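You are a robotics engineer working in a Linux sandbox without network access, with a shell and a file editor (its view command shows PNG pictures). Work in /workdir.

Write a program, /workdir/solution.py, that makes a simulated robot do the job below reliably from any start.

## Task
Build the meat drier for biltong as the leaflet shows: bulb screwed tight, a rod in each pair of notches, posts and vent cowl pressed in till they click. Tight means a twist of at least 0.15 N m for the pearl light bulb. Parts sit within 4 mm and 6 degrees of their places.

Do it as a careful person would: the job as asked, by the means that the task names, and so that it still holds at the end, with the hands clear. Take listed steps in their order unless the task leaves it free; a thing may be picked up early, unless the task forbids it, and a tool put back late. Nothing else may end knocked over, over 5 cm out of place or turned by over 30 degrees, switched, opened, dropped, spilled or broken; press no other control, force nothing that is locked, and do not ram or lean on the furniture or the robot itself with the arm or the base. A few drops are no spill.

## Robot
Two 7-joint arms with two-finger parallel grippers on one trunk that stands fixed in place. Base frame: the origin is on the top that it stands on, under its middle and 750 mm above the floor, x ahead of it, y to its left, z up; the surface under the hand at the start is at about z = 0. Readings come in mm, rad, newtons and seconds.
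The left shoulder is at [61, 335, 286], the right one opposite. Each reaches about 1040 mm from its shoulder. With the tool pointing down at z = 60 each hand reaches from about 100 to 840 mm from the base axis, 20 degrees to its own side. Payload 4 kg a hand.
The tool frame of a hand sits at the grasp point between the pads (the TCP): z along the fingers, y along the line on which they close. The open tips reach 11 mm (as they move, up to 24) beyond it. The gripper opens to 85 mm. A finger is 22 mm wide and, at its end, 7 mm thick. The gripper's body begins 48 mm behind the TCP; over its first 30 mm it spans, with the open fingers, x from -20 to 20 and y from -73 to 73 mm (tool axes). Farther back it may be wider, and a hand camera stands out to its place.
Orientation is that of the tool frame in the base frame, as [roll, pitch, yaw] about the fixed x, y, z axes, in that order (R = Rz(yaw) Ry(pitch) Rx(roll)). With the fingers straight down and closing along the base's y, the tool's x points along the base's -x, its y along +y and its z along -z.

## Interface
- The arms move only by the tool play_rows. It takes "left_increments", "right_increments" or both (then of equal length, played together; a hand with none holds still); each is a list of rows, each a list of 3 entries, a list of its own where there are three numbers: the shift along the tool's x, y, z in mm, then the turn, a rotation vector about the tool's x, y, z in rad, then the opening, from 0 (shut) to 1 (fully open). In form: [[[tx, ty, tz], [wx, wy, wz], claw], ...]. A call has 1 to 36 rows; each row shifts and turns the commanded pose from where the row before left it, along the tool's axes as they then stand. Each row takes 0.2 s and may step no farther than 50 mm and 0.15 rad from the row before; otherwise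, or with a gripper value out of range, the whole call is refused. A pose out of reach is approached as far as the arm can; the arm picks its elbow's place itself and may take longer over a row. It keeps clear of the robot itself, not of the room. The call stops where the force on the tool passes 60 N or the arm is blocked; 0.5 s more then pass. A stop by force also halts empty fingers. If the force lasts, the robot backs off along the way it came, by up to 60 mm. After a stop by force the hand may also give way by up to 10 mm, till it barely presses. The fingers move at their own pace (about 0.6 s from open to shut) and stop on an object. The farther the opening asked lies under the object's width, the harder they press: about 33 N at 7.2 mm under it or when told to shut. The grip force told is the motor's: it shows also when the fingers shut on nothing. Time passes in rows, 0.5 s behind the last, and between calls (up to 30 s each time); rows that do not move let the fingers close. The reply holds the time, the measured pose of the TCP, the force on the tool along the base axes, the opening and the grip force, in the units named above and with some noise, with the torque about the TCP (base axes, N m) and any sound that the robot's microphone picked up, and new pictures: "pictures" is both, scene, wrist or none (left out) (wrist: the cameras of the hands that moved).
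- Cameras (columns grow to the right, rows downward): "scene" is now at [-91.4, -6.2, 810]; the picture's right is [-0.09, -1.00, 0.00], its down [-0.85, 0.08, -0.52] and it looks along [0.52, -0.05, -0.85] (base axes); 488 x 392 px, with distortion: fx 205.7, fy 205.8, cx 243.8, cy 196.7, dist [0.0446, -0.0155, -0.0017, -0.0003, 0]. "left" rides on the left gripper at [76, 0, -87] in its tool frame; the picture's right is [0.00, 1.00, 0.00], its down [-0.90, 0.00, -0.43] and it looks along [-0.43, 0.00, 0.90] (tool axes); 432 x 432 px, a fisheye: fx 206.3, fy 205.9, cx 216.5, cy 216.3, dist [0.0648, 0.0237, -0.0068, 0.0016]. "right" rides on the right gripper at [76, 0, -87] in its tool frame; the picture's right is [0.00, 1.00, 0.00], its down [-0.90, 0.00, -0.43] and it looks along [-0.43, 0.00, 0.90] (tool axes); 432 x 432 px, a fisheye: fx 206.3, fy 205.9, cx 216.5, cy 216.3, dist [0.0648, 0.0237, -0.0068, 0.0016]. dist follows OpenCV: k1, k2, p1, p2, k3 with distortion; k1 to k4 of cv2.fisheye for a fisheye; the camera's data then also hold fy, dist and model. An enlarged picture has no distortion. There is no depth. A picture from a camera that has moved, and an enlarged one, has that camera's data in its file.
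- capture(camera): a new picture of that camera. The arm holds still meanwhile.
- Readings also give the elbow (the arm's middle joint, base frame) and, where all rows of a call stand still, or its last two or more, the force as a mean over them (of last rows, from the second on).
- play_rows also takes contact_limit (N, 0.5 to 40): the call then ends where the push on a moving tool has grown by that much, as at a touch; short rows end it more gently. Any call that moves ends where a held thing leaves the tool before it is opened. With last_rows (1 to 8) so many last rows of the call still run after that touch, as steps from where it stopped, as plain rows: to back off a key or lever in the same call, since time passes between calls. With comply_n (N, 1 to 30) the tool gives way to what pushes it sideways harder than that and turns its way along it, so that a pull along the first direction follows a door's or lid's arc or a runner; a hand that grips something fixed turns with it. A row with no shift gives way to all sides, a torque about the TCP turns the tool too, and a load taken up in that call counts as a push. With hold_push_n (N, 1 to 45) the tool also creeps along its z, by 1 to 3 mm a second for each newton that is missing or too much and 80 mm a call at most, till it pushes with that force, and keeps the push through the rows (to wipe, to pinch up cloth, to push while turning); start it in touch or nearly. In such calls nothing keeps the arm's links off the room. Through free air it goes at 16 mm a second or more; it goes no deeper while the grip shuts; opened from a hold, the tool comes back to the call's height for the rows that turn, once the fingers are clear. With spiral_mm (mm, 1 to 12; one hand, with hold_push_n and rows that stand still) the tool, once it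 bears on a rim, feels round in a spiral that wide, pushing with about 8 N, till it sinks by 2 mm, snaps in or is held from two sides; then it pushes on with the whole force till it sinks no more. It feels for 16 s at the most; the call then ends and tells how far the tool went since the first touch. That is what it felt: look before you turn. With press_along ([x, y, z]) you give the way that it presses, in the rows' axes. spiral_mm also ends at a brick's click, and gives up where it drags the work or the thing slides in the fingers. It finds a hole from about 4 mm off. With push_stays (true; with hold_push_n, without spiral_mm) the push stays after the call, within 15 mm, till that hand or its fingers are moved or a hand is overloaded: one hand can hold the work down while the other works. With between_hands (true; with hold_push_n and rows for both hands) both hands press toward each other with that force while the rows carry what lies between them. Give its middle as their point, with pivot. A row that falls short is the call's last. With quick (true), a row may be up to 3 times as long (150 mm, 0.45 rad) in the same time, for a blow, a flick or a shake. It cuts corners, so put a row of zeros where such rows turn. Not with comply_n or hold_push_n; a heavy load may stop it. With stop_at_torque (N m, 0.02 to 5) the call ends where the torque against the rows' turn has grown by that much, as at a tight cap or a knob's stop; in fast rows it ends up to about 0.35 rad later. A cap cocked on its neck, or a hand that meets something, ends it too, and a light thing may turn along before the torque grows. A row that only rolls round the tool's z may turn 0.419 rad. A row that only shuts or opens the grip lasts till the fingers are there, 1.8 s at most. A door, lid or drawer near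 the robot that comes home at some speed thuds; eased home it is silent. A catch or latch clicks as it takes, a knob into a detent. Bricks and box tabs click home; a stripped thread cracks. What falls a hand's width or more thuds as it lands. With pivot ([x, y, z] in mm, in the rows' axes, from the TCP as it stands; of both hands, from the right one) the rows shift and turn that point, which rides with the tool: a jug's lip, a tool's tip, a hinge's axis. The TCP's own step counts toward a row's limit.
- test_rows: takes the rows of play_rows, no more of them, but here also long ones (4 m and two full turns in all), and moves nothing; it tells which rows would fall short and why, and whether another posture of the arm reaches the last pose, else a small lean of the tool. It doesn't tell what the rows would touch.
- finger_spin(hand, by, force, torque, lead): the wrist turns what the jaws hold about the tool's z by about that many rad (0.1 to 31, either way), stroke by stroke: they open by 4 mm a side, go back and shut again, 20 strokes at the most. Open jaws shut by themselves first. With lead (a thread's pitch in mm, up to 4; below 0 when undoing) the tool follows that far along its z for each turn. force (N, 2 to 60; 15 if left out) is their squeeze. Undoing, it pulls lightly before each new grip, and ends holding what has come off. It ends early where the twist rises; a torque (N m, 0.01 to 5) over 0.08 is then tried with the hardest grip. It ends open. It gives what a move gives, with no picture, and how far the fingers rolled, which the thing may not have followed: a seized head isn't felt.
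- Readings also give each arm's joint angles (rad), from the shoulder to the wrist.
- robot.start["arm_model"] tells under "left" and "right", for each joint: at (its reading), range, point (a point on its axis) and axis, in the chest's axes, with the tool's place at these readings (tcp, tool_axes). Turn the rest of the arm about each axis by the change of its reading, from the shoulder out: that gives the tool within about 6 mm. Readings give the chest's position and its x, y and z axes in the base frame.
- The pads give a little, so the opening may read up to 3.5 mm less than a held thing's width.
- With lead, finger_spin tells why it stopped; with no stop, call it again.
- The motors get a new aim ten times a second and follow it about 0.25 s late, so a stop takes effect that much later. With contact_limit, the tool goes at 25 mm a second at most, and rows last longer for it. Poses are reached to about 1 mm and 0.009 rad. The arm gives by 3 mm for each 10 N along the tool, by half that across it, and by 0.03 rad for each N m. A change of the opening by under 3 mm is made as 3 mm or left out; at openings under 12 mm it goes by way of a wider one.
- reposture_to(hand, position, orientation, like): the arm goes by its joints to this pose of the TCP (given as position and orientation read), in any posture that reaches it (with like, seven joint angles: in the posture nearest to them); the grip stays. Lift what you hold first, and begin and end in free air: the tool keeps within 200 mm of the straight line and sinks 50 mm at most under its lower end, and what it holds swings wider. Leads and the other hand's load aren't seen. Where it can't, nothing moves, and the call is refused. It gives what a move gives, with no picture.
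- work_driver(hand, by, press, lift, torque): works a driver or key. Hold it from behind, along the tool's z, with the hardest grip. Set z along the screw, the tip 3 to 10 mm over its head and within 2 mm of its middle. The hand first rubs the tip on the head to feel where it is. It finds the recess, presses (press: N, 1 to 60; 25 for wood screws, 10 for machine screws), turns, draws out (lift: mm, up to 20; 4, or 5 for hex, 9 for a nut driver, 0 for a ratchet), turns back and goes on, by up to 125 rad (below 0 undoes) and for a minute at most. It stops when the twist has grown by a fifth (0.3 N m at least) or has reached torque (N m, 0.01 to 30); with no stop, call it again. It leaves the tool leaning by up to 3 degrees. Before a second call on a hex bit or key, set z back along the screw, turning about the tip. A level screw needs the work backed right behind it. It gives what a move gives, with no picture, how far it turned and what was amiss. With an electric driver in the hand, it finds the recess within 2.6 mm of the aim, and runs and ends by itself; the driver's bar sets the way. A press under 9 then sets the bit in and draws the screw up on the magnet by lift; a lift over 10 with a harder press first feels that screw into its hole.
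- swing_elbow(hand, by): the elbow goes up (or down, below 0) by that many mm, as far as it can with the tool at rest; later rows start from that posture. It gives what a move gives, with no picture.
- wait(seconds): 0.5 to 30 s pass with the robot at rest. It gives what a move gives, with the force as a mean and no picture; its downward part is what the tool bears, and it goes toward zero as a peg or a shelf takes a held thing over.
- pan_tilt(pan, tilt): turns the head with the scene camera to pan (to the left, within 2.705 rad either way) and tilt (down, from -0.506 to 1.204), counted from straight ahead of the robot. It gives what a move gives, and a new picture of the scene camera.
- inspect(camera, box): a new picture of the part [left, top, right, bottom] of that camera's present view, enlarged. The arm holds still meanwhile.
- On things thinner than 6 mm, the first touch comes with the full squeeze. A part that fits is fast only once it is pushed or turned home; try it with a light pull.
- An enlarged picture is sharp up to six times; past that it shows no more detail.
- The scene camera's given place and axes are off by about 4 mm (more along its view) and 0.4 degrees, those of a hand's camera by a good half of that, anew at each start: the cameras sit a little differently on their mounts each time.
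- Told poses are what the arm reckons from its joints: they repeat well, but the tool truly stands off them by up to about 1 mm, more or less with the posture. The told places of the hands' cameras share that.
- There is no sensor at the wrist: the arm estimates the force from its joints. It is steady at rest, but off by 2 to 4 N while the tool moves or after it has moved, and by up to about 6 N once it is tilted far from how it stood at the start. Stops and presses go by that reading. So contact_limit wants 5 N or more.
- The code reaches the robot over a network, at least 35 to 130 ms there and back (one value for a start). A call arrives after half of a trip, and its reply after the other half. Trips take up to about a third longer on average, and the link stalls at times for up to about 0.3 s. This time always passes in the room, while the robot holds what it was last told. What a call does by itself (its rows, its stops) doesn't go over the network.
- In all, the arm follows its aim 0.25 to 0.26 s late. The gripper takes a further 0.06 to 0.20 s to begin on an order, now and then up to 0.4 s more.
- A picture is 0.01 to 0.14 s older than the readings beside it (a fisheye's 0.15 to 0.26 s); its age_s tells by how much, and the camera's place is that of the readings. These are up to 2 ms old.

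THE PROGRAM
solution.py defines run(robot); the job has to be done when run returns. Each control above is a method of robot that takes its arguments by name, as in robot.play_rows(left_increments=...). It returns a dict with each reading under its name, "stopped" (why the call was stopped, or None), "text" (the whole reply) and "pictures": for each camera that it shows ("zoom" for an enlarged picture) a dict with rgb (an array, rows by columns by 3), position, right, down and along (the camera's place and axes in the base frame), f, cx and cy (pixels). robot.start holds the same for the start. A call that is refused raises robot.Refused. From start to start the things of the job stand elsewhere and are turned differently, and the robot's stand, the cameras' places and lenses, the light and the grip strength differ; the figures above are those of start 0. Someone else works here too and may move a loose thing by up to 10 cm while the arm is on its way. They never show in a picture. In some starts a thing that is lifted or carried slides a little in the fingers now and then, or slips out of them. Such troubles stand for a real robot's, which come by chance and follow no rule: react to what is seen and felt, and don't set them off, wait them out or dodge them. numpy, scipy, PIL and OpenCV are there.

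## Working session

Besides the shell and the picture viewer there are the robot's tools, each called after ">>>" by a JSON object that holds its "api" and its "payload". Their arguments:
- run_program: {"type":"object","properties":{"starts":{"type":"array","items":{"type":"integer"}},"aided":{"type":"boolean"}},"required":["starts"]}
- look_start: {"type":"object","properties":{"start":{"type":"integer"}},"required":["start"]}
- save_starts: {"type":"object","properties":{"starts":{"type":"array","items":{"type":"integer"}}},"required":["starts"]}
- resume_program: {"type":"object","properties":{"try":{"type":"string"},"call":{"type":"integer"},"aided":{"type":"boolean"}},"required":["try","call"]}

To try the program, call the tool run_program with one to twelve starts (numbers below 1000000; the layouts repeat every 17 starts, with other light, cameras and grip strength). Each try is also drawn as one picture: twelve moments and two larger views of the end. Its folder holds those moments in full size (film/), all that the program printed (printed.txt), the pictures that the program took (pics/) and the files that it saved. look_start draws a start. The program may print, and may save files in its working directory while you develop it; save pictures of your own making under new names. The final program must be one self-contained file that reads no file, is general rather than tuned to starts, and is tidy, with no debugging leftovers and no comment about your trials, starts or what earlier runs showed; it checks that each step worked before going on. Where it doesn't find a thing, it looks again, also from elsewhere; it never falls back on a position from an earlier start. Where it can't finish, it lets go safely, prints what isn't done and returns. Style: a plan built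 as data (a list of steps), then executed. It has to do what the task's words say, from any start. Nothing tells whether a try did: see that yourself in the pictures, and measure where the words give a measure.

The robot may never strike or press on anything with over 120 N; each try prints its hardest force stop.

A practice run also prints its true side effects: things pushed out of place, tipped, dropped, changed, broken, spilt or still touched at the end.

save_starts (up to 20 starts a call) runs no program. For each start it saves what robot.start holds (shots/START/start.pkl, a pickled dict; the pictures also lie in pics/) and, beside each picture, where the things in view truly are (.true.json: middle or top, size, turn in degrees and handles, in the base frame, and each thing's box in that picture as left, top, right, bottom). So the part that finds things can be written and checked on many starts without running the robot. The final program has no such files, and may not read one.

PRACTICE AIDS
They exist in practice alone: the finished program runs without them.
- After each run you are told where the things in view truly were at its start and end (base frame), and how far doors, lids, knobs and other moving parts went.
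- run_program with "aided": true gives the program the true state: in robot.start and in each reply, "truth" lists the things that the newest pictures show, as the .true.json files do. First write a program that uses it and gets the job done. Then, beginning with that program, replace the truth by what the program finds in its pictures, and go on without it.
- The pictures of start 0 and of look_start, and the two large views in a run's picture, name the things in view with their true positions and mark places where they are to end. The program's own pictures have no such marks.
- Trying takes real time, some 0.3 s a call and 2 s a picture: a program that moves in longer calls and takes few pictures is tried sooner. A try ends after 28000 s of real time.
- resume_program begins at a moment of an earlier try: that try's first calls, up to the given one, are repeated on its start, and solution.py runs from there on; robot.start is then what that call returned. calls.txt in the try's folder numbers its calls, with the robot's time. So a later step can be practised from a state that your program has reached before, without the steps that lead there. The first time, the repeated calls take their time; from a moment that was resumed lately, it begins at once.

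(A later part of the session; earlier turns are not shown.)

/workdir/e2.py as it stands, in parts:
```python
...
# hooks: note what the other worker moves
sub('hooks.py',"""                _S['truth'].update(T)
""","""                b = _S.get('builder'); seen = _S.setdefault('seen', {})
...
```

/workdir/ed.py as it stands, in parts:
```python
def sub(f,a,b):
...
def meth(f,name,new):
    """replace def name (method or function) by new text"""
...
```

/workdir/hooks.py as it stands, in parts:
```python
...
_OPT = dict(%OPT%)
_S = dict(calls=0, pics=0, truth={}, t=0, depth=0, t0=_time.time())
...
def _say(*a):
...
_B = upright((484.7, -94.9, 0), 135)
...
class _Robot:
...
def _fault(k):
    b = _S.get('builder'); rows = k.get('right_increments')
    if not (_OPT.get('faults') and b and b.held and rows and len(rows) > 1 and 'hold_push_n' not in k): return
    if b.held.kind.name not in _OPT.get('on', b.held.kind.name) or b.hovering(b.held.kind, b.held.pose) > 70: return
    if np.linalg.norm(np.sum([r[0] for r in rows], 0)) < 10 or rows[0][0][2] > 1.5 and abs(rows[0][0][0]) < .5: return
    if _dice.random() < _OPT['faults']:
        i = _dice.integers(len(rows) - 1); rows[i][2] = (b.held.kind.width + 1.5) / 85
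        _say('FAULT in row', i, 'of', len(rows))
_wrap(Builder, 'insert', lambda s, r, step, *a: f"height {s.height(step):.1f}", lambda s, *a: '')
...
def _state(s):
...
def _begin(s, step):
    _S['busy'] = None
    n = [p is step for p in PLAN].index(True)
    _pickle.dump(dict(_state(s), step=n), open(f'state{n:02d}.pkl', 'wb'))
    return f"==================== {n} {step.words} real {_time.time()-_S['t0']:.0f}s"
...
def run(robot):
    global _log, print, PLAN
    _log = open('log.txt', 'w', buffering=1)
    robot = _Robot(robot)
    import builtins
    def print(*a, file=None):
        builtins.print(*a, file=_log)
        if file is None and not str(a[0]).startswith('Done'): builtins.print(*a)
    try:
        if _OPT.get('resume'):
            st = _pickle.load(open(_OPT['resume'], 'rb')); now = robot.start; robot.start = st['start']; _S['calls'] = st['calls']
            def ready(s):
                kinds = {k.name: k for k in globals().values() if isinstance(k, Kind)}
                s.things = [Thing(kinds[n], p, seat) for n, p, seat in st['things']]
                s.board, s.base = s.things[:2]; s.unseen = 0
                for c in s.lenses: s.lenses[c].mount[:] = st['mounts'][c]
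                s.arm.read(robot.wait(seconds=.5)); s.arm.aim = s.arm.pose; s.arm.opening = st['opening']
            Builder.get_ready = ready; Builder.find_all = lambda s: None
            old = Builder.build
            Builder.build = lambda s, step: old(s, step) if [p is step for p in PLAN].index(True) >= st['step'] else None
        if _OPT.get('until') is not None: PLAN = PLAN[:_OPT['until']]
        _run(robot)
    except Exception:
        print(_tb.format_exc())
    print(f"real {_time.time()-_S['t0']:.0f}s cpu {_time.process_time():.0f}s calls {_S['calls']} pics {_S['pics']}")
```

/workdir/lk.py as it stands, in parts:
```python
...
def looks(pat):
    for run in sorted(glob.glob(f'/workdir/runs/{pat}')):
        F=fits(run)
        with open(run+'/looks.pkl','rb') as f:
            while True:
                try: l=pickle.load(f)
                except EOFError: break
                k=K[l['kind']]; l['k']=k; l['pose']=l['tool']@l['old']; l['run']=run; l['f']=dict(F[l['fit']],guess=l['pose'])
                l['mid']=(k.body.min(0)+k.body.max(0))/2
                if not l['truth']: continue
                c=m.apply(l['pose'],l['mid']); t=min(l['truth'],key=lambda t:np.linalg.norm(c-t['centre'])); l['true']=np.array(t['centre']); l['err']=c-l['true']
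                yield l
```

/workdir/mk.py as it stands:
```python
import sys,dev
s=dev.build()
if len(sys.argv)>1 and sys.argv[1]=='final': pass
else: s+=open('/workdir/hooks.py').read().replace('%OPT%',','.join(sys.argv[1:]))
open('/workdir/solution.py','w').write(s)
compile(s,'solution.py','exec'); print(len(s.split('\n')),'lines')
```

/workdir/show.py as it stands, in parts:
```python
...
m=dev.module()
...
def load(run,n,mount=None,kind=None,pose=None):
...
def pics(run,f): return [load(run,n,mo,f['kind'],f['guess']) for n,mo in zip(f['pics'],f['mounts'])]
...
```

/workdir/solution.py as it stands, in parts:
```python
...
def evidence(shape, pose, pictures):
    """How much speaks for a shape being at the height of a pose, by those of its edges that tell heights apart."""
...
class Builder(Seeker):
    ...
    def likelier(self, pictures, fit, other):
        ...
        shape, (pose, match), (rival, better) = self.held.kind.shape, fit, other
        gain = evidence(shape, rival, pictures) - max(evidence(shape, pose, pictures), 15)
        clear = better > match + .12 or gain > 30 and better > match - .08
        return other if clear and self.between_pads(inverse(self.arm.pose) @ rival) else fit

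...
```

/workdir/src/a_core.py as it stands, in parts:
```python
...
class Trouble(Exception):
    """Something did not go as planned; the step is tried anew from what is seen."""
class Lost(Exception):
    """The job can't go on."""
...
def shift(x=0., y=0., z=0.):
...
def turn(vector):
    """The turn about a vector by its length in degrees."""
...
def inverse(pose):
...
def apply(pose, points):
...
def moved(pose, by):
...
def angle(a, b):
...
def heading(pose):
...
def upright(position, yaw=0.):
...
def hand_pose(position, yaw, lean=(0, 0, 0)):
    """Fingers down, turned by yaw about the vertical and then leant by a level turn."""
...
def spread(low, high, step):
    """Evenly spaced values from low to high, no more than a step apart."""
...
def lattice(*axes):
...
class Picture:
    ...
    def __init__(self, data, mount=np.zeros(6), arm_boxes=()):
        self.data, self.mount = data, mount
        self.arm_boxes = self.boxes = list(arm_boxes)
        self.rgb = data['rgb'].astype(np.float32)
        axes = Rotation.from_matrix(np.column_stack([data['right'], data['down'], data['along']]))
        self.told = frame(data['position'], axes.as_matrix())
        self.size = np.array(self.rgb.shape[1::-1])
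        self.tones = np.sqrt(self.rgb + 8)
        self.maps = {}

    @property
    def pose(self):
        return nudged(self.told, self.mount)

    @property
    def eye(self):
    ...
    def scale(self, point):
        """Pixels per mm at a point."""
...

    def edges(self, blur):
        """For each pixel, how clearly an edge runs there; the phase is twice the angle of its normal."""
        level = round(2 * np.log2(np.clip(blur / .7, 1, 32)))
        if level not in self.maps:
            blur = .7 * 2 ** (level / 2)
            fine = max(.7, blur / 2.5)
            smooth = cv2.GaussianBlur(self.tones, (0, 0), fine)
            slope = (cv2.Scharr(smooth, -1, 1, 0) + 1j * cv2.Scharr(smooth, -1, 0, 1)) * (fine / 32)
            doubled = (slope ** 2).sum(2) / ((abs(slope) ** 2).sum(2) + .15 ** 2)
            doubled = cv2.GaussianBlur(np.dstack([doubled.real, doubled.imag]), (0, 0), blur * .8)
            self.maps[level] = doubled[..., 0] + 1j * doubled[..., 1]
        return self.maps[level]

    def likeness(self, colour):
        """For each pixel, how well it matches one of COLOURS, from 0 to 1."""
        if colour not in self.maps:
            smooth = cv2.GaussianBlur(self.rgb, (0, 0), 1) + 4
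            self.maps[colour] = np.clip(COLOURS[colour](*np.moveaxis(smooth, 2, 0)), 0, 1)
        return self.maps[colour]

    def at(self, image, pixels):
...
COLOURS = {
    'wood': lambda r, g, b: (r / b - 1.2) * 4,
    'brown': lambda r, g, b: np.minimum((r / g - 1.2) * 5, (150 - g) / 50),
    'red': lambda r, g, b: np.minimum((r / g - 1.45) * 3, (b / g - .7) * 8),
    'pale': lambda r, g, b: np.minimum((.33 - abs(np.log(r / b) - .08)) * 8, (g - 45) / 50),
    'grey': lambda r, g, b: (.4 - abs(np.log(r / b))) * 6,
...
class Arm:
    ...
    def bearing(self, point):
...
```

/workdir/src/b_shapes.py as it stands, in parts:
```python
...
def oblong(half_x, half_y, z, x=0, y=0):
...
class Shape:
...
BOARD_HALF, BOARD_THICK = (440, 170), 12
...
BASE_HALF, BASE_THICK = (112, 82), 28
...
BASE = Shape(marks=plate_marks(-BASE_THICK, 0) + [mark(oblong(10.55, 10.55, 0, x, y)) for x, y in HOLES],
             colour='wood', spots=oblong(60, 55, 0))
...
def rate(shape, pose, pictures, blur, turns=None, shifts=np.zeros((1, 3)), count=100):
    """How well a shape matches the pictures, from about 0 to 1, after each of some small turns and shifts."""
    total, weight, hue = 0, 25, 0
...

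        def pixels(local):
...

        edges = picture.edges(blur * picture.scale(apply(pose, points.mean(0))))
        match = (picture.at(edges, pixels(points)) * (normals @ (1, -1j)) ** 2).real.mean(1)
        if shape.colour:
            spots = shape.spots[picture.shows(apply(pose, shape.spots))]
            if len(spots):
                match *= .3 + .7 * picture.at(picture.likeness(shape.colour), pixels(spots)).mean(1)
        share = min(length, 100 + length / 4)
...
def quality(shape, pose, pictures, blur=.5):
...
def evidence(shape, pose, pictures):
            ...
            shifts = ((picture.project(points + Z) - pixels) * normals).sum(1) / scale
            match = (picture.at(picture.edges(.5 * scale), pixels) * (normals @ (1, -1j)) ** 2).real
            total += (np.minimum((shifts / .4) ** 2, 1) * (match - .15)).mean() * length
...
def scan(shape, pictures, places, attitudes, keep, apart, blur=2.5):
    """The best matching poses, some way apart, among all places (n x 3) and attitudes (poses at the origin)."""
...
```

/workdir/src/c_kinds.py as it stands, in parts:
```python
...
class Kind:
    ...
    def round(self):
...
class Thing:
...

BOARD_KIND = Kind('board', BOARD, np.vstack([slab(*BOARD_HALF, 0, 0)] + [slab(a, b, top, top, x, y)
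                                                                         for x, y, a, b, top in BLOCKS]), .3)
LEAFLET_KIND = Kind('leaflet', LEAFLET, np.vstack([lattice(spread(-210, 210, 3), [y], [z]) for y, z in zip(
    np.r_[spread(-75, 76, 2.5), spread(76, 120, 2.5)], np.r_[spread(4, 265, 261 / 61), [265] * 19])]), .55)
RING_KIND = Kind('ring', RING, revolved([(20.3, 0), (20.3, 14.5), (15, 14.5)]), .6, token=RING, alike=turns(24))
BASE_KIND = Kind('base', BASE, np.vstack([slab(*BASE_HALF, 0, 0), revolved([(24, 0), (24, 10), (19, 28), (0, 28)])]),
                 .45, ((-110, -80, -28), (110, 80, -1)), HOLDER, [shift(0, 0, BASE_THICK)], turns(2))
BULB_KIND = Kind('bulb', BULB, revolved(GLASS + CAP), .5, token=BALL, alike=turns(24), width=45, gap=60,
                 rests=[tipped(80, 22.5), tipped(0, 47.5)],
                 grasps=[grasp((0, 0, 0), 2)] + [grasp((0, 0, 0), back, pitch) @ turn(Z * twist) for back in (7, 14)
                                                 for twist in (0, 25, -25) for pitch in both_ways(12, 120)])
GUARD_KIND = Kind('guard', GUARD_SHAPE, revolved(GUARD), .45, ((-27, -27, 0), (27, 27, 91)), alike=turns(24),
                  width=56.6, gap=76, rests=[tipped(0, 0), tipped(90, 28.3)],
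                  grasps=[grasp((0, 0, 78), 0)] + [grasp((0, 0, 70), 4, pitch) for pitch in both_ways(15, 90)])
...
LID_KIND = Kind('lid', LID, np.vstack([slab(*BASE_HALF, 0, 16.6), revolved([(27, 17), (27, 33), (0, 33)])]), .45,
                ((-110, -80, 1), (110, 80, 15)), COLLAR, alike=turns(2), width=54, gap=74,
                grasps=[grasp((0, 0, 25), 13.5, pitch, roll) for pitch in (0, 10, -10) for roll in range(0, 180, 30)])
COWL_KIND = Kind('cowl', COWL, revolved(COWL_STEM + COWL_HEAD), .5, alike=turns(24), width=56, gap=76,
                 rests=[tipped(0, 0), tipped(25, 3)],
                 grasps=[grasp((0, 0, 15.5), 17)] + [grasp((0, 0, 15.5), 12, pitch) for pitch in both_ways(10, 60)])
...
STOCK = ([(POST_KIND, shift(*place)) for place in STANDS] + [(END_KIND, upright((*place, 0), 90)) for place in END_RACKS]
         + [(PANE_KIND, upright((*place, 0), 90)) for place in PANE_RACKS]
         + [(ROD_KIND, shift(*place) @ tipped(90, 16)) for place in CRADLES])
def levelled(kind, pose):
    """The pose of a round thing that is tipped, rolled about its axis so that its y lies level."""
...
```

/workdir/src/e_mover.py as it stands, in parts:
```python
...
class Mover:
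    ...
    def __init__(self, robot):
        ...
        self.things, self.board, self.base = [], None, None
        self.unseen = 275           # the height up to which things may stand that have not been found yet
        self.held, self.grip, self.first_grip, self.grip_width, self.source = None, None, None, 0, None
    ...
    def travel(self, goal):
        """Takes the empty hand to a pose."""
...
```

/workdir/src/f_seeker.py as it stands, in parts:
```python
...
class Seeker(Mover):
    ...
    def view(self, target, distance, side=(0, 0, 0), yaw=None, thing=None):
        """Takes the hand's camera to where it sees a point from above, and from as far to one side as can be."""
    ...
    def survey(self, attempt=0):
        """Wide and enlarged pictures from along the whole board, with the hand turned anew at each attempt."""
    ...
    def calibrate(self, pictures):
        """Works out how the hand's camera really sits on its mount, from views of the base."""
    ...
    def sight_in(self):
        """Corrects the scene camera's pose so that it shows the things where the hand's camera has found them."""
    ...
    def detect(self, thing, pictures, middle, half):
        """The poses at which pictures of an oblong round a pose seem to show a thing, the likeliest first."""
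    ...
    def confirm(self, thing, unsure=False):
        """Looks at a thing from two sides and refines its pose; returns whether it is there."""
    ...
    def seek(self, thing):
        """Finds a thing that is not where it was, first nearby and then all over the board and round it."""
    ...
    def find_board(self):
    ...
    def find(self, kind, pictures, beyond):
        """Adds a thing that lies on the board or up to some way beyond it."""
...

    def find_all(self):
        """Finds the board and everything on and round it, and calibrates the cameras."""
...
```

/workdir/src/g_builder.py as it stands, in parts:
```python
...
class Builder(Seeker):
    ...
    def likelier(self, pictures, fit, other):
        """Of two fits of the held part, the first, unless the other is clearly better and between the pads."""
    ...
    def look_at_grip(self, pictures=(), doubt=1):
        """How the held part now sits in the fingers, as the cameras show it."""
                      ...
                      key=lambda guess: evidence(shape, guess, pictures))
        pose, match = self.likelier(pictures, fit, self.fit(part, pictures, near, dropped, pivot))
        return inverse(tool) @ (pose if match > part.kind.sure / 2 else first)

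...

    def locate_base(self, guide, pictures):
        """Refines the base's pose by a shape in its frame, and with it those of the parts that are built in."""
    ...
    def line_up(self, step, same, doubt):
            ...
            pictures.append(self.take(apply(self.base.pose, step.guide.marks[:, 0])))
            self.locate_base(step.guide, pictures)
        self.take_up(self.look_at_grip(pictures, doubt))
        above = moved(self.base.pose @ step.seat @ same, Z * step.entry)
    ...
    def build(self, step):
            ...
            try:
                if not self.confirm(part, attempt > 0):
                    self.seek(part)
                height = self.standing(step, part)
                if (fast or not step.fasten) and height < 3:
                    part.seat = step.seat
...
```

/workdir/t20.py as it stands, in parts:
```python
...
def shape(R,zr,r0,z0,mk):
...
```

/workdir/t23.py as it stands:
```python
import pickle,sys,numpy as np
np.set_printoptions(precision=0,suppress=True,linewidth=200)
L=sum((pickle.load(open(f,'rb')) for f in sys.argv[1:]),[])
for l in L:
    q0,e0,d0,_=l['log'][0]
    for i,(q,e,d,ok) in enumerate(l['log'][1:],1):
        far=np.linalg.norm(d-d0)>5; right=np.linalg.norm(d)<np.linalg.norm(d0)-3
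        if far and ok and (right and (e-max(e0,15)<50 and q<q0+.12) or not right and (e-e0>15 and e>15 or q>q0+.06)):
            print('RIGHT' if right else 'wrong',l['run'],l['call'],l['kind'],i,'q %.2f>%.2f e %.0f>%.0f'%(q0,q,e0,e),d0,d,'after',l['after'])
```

```bash
cd /workdir; cp -r src src_031; python3 - <<'E'
from ed import *
sub('a',"""        self.rgb = data['rgb'].astype(np.float32)
""","")
sub('a',"""        self.size = np.array(self.rgb.shape[1::-1])
        self.tones = np.sqrt(self.rgb + 8)
        self.maps = {}

""","""        self.size = np.array(self.rgb.shape[1::-1])
        self.tones = np.sqrt(self.rgb + 8)
        self.maps = {}

    @property
    def rgb(self):
        return self.data['rgb'].astype(np.float32)

""")
meth('a','edges','''
    def edges(self, blur):
        """For each pixel, how clearly an edge runs there, as a vector at twice the angle of its normal."""
        level = round(2 * np.log2(np.clip(blur / .7, 1, 32)))
        if level not in self.maps:
            blur = .7 * 2 ** (level / 2)
            fine = max(.7, blur / 2.5)
            smooth = cv2.GaussianBlur(self.tones, (0, 0), fine)
            slope = (cv2.Scharr(smooth, -1, 1, 0) + 1j * cv2.Scharr(smooth, -1, 0, 1)) * (fine / 32)
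            doubled = (slope ** 2).sum(2) / ((abs(slope) ** 2).sum(2) + .15 ** 2)
            doubled = cv2.GaussianBlur(np.dstack([doubled.real, doubled.imag]), (0, 0), blur * .8)
            self.maps[level] = np.rint(doubled * 127).astype(np.int8)
        return self.maps[level]

    def agreement(self, pixels, normals, blur):
        """How clearly edges with these normals run through the pixels, from -1 to 1."""
        found, (a, b) = self.at(self.edges(blur), pixels), normals.T
        return (found[..., 0] * (a * a - b * b) + found[..., 1] * (2 * a * b)) / 127
''')
meth('a','likeness','''
    def likeness(self, colour, pixels):
        """How well the pixels match one of COLOURS, from 0 to 1."""
        if colour not in self.maps:
            smooth = cv2.GaussianBlur(self.rgb, (0, 0), 1) + 4
            self.maps[colour] = (np.clip(COLOURS[colour](*np.moveaxis(smooth, 2, 0)), 0, 1) * 255).astype(np.uint8)
        return self.at(self.maps[colour], pixels) / 255
''')
sub('b',"""        edges = picture.edges(blur * picture.scale(apply(pose, points.mean(0))))
        match = (picture.at(edges, pixels(points)) * (normals @ (1, -1j)) ** 2).real.mean(1)
""","""        match = picture.agreement(pixels(points), normals, blur * picture.scale(apply(pose, points.mean(0)))).mean(1)
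""")
sub('b',"picture.at(picture.likeness(shape.colour), pixels(spots)).mean(1)","picture.likeness(shape.colour, pixels(spots)).mean(1)")
sub('b',"(picture.at(picture.edges(.5 * scale), pixels) * (normals @ (1, -1j)) ** 2).real","picture.agreement(pixels, normals, .5 * scale)")
sub('hooks.py',"""calls {_S['calls']} pics {_S['pics']}")""","""calls {_S['calls']} pics {_S['pics']} mem {__import__('resource').getrusage(0).ru_maxrss//1024}")""")
E
grep -n "likeness\|\.edges" src/*.py
cat > t24.py <<'E'
from lk import *
import types
np.set_printoptions(precision=0,suppress=True,linewidth=200)
class B(m.Builder):
    def __init__(s): pass
    def shade(s,*a): pass
    def take(s,*a,**k): return s.P.pop(0)
    close_up=take
    def pane_depth(s): return 33
    def fit(s,*a,**k):
        r=super().fit(*a,**k); s.log.append('q%.2f tilt%.0f'%(r[1],m.angle(r[0][:3,2],m.Z))); return r
for pat in sys.argv[1:]:
  for l in looks(pat):
    if np.linalg.norm(l['err'][:2])<6: continue
    P=pics(l['run'],l['f']); k=3 if l['kind']=='pane' else 2
    b=B(); b.log=[]; b.P=P[-k:]; b.held=m.Thing(l['k'],l['pose']); b.grip=l['old']; b.arm=types.SimpleNamespace(pose=l['tool'],width=l['width'])
    g=b.look_at_grip(P[:-k],l['doubt']); e=m.apply(l['tool']@g,l['mid'])-l['true']
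    print(l['run'][-11:],l['call'],l['kind'],'w',l['width'],'before',l['err'],'after',e,b.log,flush=True)
E
python3 t24.py '031*'
```

```text
src/a_core.py:181:        found, (a, b) = self.at(self.edges(blur), pixels), normals.T
src/a_core.py:184:    def likeness(self, colour, pixels):
src/b_shapes.py:219:                match *= .3 + .7 * picture.likeness(shape.colour, pixels(spots)).mean(1)
031_start41 149 post w 22.1 before [ 20. -37.  30.] after [ 19. -37.  31.] ['q0.17 tilt2', 'q0.16 tilt2', 'q0.17 tilt2']
031_start41 157 post w 22.1 before [ 18. -40.  31.] after [ 20. -39.  34.] ['q0.19 tilt3', 'q0.19 tilt6', 'q0.19 tilt3']
031_start41 167 post w 22.4 before [ 18. -40.  35.] after [ 19. -40.  38.] ['q0.17 tilt3', 'q0.18 tilt8', 'q0.19 tilt3']
031_start41 176 post w 22.4 before [ 17. -40.  40.] after [ 17. -40.  40.] ['q0.14 tilt2', 'q0.18 tilt8', 'q0.12 tilt3']
031_start41 186 post w 22.1 before [ 17. -41.  41.] after [ 17. -41.  41.] ['q0.09 tilt3', 'q0.18 tilt8', 'q0.16 tilt4']
031_start41 193 post w 22.1 before [ 16. -41.  42.] after [ 16. -41.  42.] ['q0.14 tilt2', 'q0.20 tilt13', 'q0.15 tilt2']
031_start41 197 post w 20.7 before [ 16. -30.  48.] after [ 15. -28.  51.] ['q0.24 tilt3', 'q0.30 tilt16', 'q0.27 tilt3']
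031_start41 201 post w 20.7 before [ 12. -24.  50.] after [ 12. -24.  48.] ['q0.28 tilt3', 'q0.27 tilt8', 'q0.29 tilt3']
031_start41 205 post w 20.1 before [-24.  28.  52.] after [1. 0. 0.] ['q0.11 tilt3', 'q0.50 tilt17', 'q0.64 tilt17']
031_start41 299 post w 20.1 before [ 12. -12.  13.] after [1. 0. 0.] ['q0.32 tilt0', 'q0.64 tilt10', 'q0.63 tilt10']
031_start48 460 pane w 2.9 before [ 5. -5. 13.] after [-1.  0.  0.] ['q0.24 tilt0', 'q0.44 tilt1', 'q0.44 tilt1']
```

```bash
cd /workdir; python3 - <<'E'
from ed import *
sub('g',"""        pose, match = self.likelier(pictures, fit, self.fit(part, pictures, near, dropped, pivot))
        return""","""        fit = self.likelier(pictures, fit, self.fit(part, pictures, near, dropped, pivot))
        if fit[1] < part.kind.sure:
            swung = max((pivot @ turn(Y * pitch) @ shift(0, 0, drop) @ inverse(pivot) @ first
                         for pitch in both_ways(3, 45) for drop in (0, 20, 40)),
                        key=lambda guess: rate(shape, guess, pictures, 3)[0])
            fit = self.likelier(pictures, fit, self.fit(part, pictures, (3, .4, 8, 3, 2, 1), swung, pivot))
        pose, match = fit
        return""")
E
python3 t24.py '031_start41'; cat s2.txt
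```

```text
031_start41 149 post w 22.1 before [ 20. -37.  30.] after [-11.   5.   9.] ['q0.17 tilt2', 'q0.16 tilt2', 'q0.17 tilt2', 'q0.67 tilt38']
031_start41 157 post w 22.1 before [ 18. -40.  31.] after [-22.   7.  19.] ['q0.19 tilt3', 'q0.19 tilt6', 'q0.19 tilt3', 'q0.61 tilt45']
031_start41 167 post w 22.4 before [ 18. -40.  35.] after [-29.   7.  39.] ['q0.17 tilt3', 'q0.18 tilt8', 'q0.19 tilt3', 'q0.37 tilt46']
031_start41 176 post w 22.4 before [ 17. -40.  40.] after [-25.   9.  19.] ['q0.14 tilt2', 'q0.18 tilt8', 'q0.12 tilt3', 'q0.58 tilt45']
031_start41 186 post w 22.1 before [ 17. -41.  41.] after [-20.   7.  15.] ['q0.09 tilt3', 'q0.18 tilt8', 'q0.16 tilt4', 'q0.56 tilt43']
031_start41 193 post w 22.1 before [ 16. -41.  42.] after [-26.  10.  19.] ['q0.14 tilt2', 'q0.20 tilt13', 'q0.15 tilt2', 'q0.62 tilt46']
031_start41 197 post w 20.7 before [ 16. -30.  48.] after [ 0. -1.  5.] ['q0.24 tilt3', 'q0.30 tilt16', 'q0.27 tilt3', 'q0.72 tilt25']
031_start41 201 post w 20.7 before [ 12. -24.  50.] after [-0.  1.  1.] ['q0.28 tilt3', 'q0.27 tilt8', 'q0.29 tilt3', 'q0.72 tilt22']
031_start41 205 post w 20.1 before [-24.  28.  52.] after [1. 0. 0.] ['q0.11 tilt3', 'q0.50 tilt17', 'q0.64 tilt17']
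031_start41 299 post w 20.1 before [ 12. -12.  13.] after [1. 0. 0.] ['q0.32 tilt0', 'q0.64 tilt10', 'q0.63 tilt10']
```

```bash
cd /workdir; python3 - <<'E'
from ed import *
# base moved by someone else
meth('g','locate_base','''
    def locate_base(self, guide, pictures, guess=None):
        """Refines the base's pose by a shape in its frame, and with it those of the parts that are built in."""
        old, shifts = self.base.pose, lattice(spread(-8, 8, 1), spread(-8, 8, 1), [0])
        guess = old if guess is None else guess
        self.shade(pictures, self.base)
        scores = rate(guide, guess, pictures, .7, shifts=shifts, count=200) - .008 * np.linalg.norm(shifts, axis=1)
        guess = moved(guess, shifts[scores.argmax()])
        pose, match = self.fit(self.base, pictures, (1, 1, .5, 0, 0, .8), guess, shape=guide)
        if match > .3:
            self.base.pose = pose
            for thing in self.things:
                if thing.seat is not None:
                    thing.pose = pose @ inverse(old) @ thing.pose
        return match > .3

    def base_has_moved(self):
        """Looks round the base's place with the scene camera, and takes up where it is if it has been moved."""
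        old = self.base.pose
        pictures = [self.take(apply(old, oblong(*np.add(BASE_HALF, 110), 0)), 'scene')]
        self.shade(pictures, self.base)
        places = apply(old, lattice(spread(-110, 110, 4), spread(-110, 110, 4), [0]))
        attitudes = [upright((0, 0, 0), heading(old) + yaw) for yaw in spread(-48, 48, 4)]
        there = self.fit(self.base, pictures, (2, 2, 0, 0, 0, 1))[1]
        for guess in scan(BASE, pictures, places, attitudes, 2, 30):
            pose, match = self.fit(self.base, pictures, (3, 3, 0, 0, 0, 2), guess)
            if match > max(there + .15, BASE_KIND.sure):
                return self.locate_base(BASE, pictures, pose)
        return False
''')
sub('g',"""            self.locate_base(step.guide, pictures)
        self.take_up""","""            if not self.locate_base(step.guide, pictures) and step.guide is BASE and self.base_has_moved():
                raise Trouble('the base has been moved')
        self.take_up""")
sub('g',"""                if not self.confirm(part, attempt > 0):
                    self.seek(part)
""","""                if not self.confirm(part, attempt > 0):
                    self.base_has_moved()
                    self.seek(part)
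""")
meth('f','find_all','''
    def find_base(self, wide, enlarged):
        """Adds the base and calibrates the hand's camera on it; returns the pictures that this took."""
        self.base = self.find(BASE_KIND, wide + enlarged, 0)
        return self.view_base(enlarged, 420, ((.45 * X, -120), (-.45 * X, -270), (.45 * Y, -200), (-.45 * Y, -50)))

    def view_base(self, pictures, distance, sides):
        """Calibrates the hand's camera on some pictures and on new ones of the base; returns them all."""
        pictures = list(pictures)
        for side, yaw in sides:
            self.view(self.base.middle, distance, side, yaw + self.arm.bearing(self.base.middle))
            pictures.append(self.take(apply(self.base.pose, oblong(*np.add(BASE_HALF, 10), 0))))
        self.calibrate(pictures)
        return pictures

    def find_loose(self, wide, enlarged):
        """Adds the leaflet and the parts that may lie anywhere."""
        self.find(LEAFLET_KIND, wide, (160, 250))
        for kind, beyond in ((LID_KIND, 60), (GUARD_KIND, 60), (COWL_KIND, 130)):
            self.find(kind, wide + enlarged, beyond)
        bulb, ring = self.find(BULB_KIND, wide + enlarged, 130), Thing(RING_KIND, self.board.pose)
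        under_bulb = [shift(*bulb.pose[:2, 3], BOARD_THICK)] if bulb.pose[2, 2] > .9 else []
        for ring.pose in (under_bulb or self.detect(ring, wide + enlarged, self.board.pose, BOARD_HALF))[:1]:
            self.things.append(ring)

    def find_stock(self, pictures):
        """Adds the parts in the board's stands, racks and cradles, which also tell the board's two ends apart."""
        stocks = []
        for board in (self.board.pose, self.board.pose @ turn(Z * 180)):
            parts = [Thing(kind, board @ pose) for kind, pose in STOCK]
            found = [self.fit(part, pictures, (2, 2, 0, 1, 1, 1)) for part in parts]
            stocks.append((sum(match for _, match in found), board, parts, found))
        _, self.board.pose, parts, found = max(stocks, key=lambda stock: stock[0])
        for part, (pose, match) in zip(parts, found):
            part.pose = levelled(part.kind, pose) if match > part.kind.sure else part.pose
        self.things += parts

    def find_all(self):
        """Finds the board and everything on and round it, and calibrates the cameras; anew if the base is moved."""
        for _ in range(3):
            self.things, self.base, self.unseen, self.lenses['right'].mount[:] = [], None, TALLEST, 0
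            self.find_board()
            wide, enlarged = self.survey()
            self.board.pose = self.fit(self.board, wide, (8, 8, 0, 0, 0, 1))[0]
            self.base = self.find(BASE_KIND, wide + enlarged, 0)
            views = self.view_base(enlarged, 420, ((X, -120), (-X, -270), (Y, -200), (-Y, -50)))
            self.board.pose = self.fit(self.board, wide + enlarged, (3, 3, 0, 0, 0, .5))[0]
            self.find_loose(wide, enlarged)
            self.find_stock(enlarged)
            self.unseen = 0
            views = self.view_base(views, 200, ((X / 1.5, -60), (-X / 1.5, -240)))
            if min(quality(BASE, self.base.pose, [view]) for view in views[-6:]) > .3:
                return self.sight_in()
            self.travel(hand_pose((420, -250, 400), -135))
        raise Lost('the base does not show clearly')
''')
meth('f','find_base','')
sub('f',"self.view(self.base.middle, distance, side, yaw","self.view(self.base.middle, distance, .45 * side, yaw")
sub('e',"""        self.unseen = 275           # the height""","""        self.unseen = TALLEST       # the height""")
sub('c',"""BOARD_KIND = Kind""","""TALLEST = 275
BOARD_KIND = Kind""")
E
cat > t25.py <<'E'
from show import *
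import glob,re
np.set_printoptions(precision=2,suppress=True)
for run in sorted(glob.glob('/workdir/runs/03[01]*')):
    try: last=load(run,24)
    except Exception: continue
    base=[t[1] for t in last.things if t[0]=='base'][0]
    print(run[-11:],np.array([m.quality(m.BASE,base,[load(run,n,last.mount if 0 else load(run,23).mount)]) for n in range(18,24)]))
E
python3 t25.py; cat s2.txt
```

```text
/030_start1 [0.84 0.87 0.85 0.83 0.71 0.66]
030_start11 [0.86 0.89 0.86 0.87 0.79 0.84]
/030_start3 [0.85 0.89 0.84 0.86 0.85 0.87]
/030_start6 [0.85 0.89 0.85 0.87 0.69 0.72]
/030_start8 [0.85 0.88 0.85 0.85 0.77 0.89]
/030_start9 [0.86 0.89 0.87 0.88 0.87 0.9 ]
031_start34 [0.87 0.89 0.86 0.87 0.89 0.91]
031_start36 [0.85 0.86 0.87 0.87 0.87 0.87]
031_start37 [0.86 0.88 0.86 0.87 0.9  0.88]
031_start38 [0.85 0.87 0.86 0.85 0.85 0.84]
031_start41 [0.84 0.86 0.85 0.87 0.88 0.89]
031_start46 [0.85 0.89 0.86 0.87 0.87 0.87]
031_start48 [0.85 0.88 0.87 0.87 0.89 0.89]
031_start49 [0.85 0.88 0.86 0.87 0.9  0.91]
/031_start8 [0.85 0.86 0.85 0.86 0.9  0.88]
```

```bash
cd /workdir; python3 - <<'E'
from ed import *
sub('f',"for view in views[-6:]) > .3:","for view in views[-6:]) > BASE_KIND.sure:")
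sub('hooks.py',"""    _pickle.dump(dict(_state(s), step=n)""","""    if n in _OPT.get('jolt', ()):
        c = s.base.pose[:3, 3]; J = shift(*c) @ upright(_B[:3, :3] @ (30, -70, 0), 12) @ shift(*-c)
        for t in s.things:
            if t is s.base or t.seat is not None: t.pose = J @ t.pose
    _pickle.dump(dict(_state(s), step=n)""")
E
sleep 200; cat s2.txt; python3 t23.py s2.pkl
```

```text
Traceback (most recent call last):
  File "/workdir/t22.py", line 13, in <module>
    for l in looks(pat):
             ~~~~~^^^^^
  File "/workdir/lk.py", line 7, in looks
    with open(run+'/looks.pkl','rb') as f:
         ~~~~^^^^^^^^^^^^^^^^^^^^^^^
FileNotFoundError: [Errno 2] No such file or directory: '/workdir/runs/027_start0/looks.pkl'Traceback (most recent call last):
  File "/workdir/t23.py", line 3, in <module>
    L=sum((pickle.load(open(f,'rb')) for f in sys.argv[1:]),[])
  File "/workdir/t23.py", line 3, in <genexpr>
    L=sum((pickle.load(open(f,'rb')) for f in sys.argv[1:]),[])
                       ~~~~^^^^^^^^
FileNotFoundError: [Errno 2] No such file or directory: 's2.pkl'
```

```bash
cd /workdir; touch runs/027_start0/looks.pkl; ls -d runs/027* runs/028* runs/029*; sed -i "s/        F=fits(run)/        if not __import__('os').path.exists(run+'\/looks.pkl'): continue\n        F=fits(run)/" lk.py; (python3 t22.py s2.pkl '030*' > s2.txt 2>&1 &) ; python3 t22.py s3.pkl '028*' '027*' ; sleep 100; cat s2.txt; python3 t23.py s2.pkl s3.pkl
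```

```text
runs/027_start0
runs/027_start13
runs/027_start15
runs/027_start7
runs/028_start0
runs/028_start13
runs/028_start15
runs/029_start10
runs/029_start13
runs/029_start15
runs/029_start4
runs/029_start5
105Traceback (most recent call last):
  File "/workdir/t23.py", line 3, in <module>
    L=sum((pickle.load(open(f,'rb')) for f in sys.argv[1:]),[])
  File "/workdir/t23.py", line 3, in <genexpr>
    L=sum((pickle.load(open(f,'rb')) for f in sys.argv[1:]),[])
                       ~~~~^^^^^^^^
FileNotFoundError: [Errno 2] No such file or directory: 's2.pkl'
```

```bash
cd /workdir; while [ ! -f s2.pkl ]; do sleep 5; done; sleep 1; cat s2.txt; python3 t23.py s2.pkl s3.pkl
```

```text
360
RIGHT /030_start1 178 post 1 q 0.70>0.61 e 29>42 [-1. -1. 18.] [-1. -0.  5.] after [-1. -0.  1.]
wrong /030_start1 483 rod 1 q 0.59>0.59 e 575>653 [-1.  2. -1.] [ 0.  2. -6.] after [ 0.  2. -6.]
wrong /030_start6 213 post 2 q 0.70>0.68 e 22>40 [1. 1. 2.] [ 1.  1. -6.] after [1. 1. 2.]
RIGHT /030_start6 405 pane 1 q 0.34>0.39 e -2>18 [ 1.  0. 26.] [ 1.  1. 15.] after [ 1.  0. 26.]
RIGHT /030_start6 405 pane 2 q 0.34>0.43 e -2>28 [ 1.  0. 26.] [ 0.  1. -4.] after [ 1.  0. 26.]
wrong /028_start0 380 pane 1 q 0.52>0.52 e 91>129 [ 1.  0. -4.] [-1.  0.  3.] after [-1.  0.  3.]
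wrong /028_start0 380 pane 2 q 0.52>0.52 e 91>124 [ 1.  0. -4.] [-1.  0.  2.] after [-1.  0.  3.]
wrong /028_start0 407 pane 1 q 0.40>0.45 e 14>36 [ 1. -0.  1.] [  1.   0. -12.] after [ 1. -0.  1.]
wrong /028_start0 407 pane 2 q 0.40>0.44 e 14>35 [ 1. -0.  1.] [  1.   0. -13.] after [ 1. -0.  1.]
RIGHT 028_start15 145 post 1 q 0.63>0.57 e -8>-57 [-1. -0. 38.] [-1. -0. 13.] after [-1. -0.  0.]
RIGHT 028_start15 145 post 2 q 0.63>0.66 e -8>63 [-1. -0. 38.] [-1. -0.  0.] after [-1. -0.  0.]
```

```bash
cd /workdir; python3 - <<'E'
from ed import *
sub('g',"""        gain = evidence(shape, rival, pictures) - max(evidence(shape, pose, pictures), 15)
        clear = better > match + .12 or gain > 30 and better > match - .08
""","""        needed = max(1.15 * evidence(shape, pose, pictures) + 30, 20)
        clear = better > match + .12 or better > match - .08 and evidence(shape, rival, pictures) > needed
""")
E
grep "> build" runs/031_start34/log.txt | head -5; python3 mk.py "resume='/workdir/runs/031_start34/state00.pkl'" "jolt=(0,2)" until=4; python3 -m pyflakes solution.py 2>/dev/null | head
```

```text
  44   79.9  > build ==================== 0 screw in the bulb real 692s
  74  201.3  > build ==================== 1 set the guard over the bulb real 770s
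 110  271.9  > build ==================== 2 press in post 1 real 824s
 143  348.0  > build ==================== 3 press in post 2 real 875s
 175  430.2  > build ==================== 4 press in post 3 real 928s
1791 lines
```

>>> {"api": "resume_program", "payload": {"try": "031_start34", "call": 44, "aided": true}}

```text
start 34: the program ran to its end; ended at 554 s after 250 calls; force stops 0; side effects: none; picture: runs/032_start34/film.png
truly, at the start (base frame, mm): bulb guard middle [598.0, -371.0, 59.0], turned 135.0 degrees; end panel middle [285.0, 19.0, 111.0], turned 135.0 degrees; clear side pane middle [203.0, 101.0, 111.0], turned 135.0 degrees; end panel middle [246.0, 58.0, 111.0], turned 135.0 degrees; clear side pane middle [161.0, 143.0, 111.0], turned 135.0 degrees; hanging rod middle [527.0, -52.0, 28.0], turned 135.0 degrees; hanging rod middle [557.0, -22.0, 28.0], turned 135.0 degrees; hanging rod middle [587.0, 7.0, 28.0], turned 135.0 degrees; drier lid middle [775.0, -280.0, 29.0], turned 153.0 degrees; pearl light bulb middle [527.0, -314.0, 47.0], turned 135.0 degrees; corner post middle [410.0, 156.0, 121.0], turned 135.0 degrees; corner post middle [370.0, 195.0, 121.0], turned 135.0 degrees; corner post middle [331.0, 235.0, 121.0], turned 135.0 degrees; corner post middle [291.0, 274.0, 121.0], turned 135.0 degrees; vent cowl middle [699.0, -482.0, 28.0], turned 77.0 degrees; meat drier leaflet middle [421.0, -469.0, 133.0], turned 127.0 degrees
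truly, at the end (base frame, mm): bulb guard middle [438.0, -141.0, 87.0], turned 134.0 degrees; end panel middle [285.0, 19.0, 111.0], turned 135.0 degrees; clear side pane middle [203.0, 101.0, 111.0], turned 135.0 degrees; end panel middle [246.0, 58.0, 111.0], turned 135.0 degrees; clear side pane middle [161.0, 143.0, 111.0], turned 135.0 degrees; hanging rod middle [527.0, -52.0, 28.0], turned 135.0 degrees; hanging rod middle [557.0, -22.0, 28.0], turned 135.0 degrees; hanging rod middle [587.0, 7.0, 28.0], turned 135.0 degrees; drier lid middle [775.0, -280.0, 29.0], turned 153.0 degrees; pearl light bulb middle [438.0, -141.0, 83.0], turned 123.0 degrees; corner post middle [544.0, -164.0, 131.0], turned 134.0 degrees; corner post middle [458.0, -247.0, 131.0], turned 134.0 degrees; corner post middle [331.0, 235.0, 121.0], turned 135.0 degrees; corner post middle [291.0, 274.0, 121.0], turned 135.0 degrees; vent cowl middle [699.0, -482.0, 28.0], turned 77.0 degrees; meat drier leaflet middle [421.0, -469.0, 133.0], turned 127.0 degrees
screw in the bulb: the base has been moved
press in post 1: the base has been moved
real 330s cpu 40s calls 294 pics 105 mem 216
```

```bash
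cd /workdir; python3 - <<'E'
from ed import *
sub('hooks.py',"""        _say('FAULT in row'""","""        if _OPT.get('gape') and _S.setdefault('gapes', 0) < _OPT['gape'] and len(rows) > 10:
            _S['gapes'] += 1; i = 4
            for r in rows[i:i + 4]: r[2] = (b.held.kind.width + 8) / 85
        elif _OPT.get('gape'): rows[i][2] = rows[i - 1][2]; return
        _say('FAULT in row'""")
E
python3 mk.py "resume='/workdir/runs/031_start34/state02.pkl'" until=3 faults=1 gape=1 "on='post'"
```

```text
1795 lines
```

>>> {"api": "resume_program", "payload": {"try": "031_start34", "call": 110, "aided": true}}

```text
start 34: the program ran to its end; ended at 546 s after 147 calls; force stops 0; side effects: none; picture: runs/033_start34/film.png
truly, at the start (base frame, mm): bulb guard middle [598.0, -371.0, 59.0], turned 135.0 degrees; end panel middle [285.0, 19.0, 111.0], turned 135.0 degrees; clear side pane middle [203.0, 101.0, 111.0], turned 135.0 degrees; end panel middle [246.0, 58.0, 111.0], turned 135.0 degrees; clear side pane middle [161.0, 143.0, 111.0], turned 135.0 degrees; hanging rod middle [527.0, -52.0, 28.0], turned 135.0 degrees; hanging rod middle [557.0, -22.0, 28.0], turned 135.0 degrees; hanging rod middle [587.0, 7.0, 28.0], turned 135.0 degrees; drier lid middle [775.0, -280.0, 29.0], turned 153.0 degrees; pearl light bulb middle [527.0, -314.0, 47.0], turned 135.0 degrees; corner post middle [410.0, 156.0, 121.0], turned 135.0 degrees; corner post middle [370.0, 195.0, 121.0], turned 135.0 degrees; corner post middle [331.0, 235.0, 121.0], turned 135.0 degrees; corner post middle [291.0, 274.0, 121.0], turned 135.0 degrees; vent cowl middle [699.0, -482.0, 28.0], turned 77.0 degrees; meat drier leaflet middle [421.0, -469.0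, 133.0], turned 127.0 degrees
truly, at the end (base frame, mm): bulb guard middle [439.0, -141.0, 87.0], turned 137.0 degrees; end panel middle [285.0, 19.0, 111.0], turned 135.0 degrees; clear side pane middle [203.0, 101.0, 111.0], turned 135.0 degrees; end panel middle [246.0, 58.0, 111.0], turned 135.0 degrees; clear side pane middle [161.0, 143.0, 111.0], turned 135.0 degrees; hanging rod middle [527.0, -52.0, 28.0], turned 135.0 degrees; hanging rod middle [557.0, -22.0, 28.0], turned 135.0 degrees; hanging rod middle [587.0, 7.0, 28.0], turned 135.0 degrees; drier lid middle [775.0, -280.0, 29.0], turned 153.0 degrees; pearl light bulb middle [438.0, -141.0, 83.0], turned 139.0 degrees; corner post middle [544.0, -164.0, 131.0], turned 135.0 degrees; corner post middle [370.0, 195.0, 121.0], turned 135.0 degrees; corner post middle [331.0, 235.0, 121.0], turned 135.0 degrees; corner post middle [291.0, 274.0, 121.0], turned 135.0 degrees; vent cowl middle [699.0, -482.0, 28.0], turned 77.0 degrees; drier base middle [438.0, -141.0, 40.0], turned 134.0 degrees
Stopped, because the post could not be built in. Not done: press in post 1
real 255s cpu 14s calls 257 pics 39 mem 201
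```

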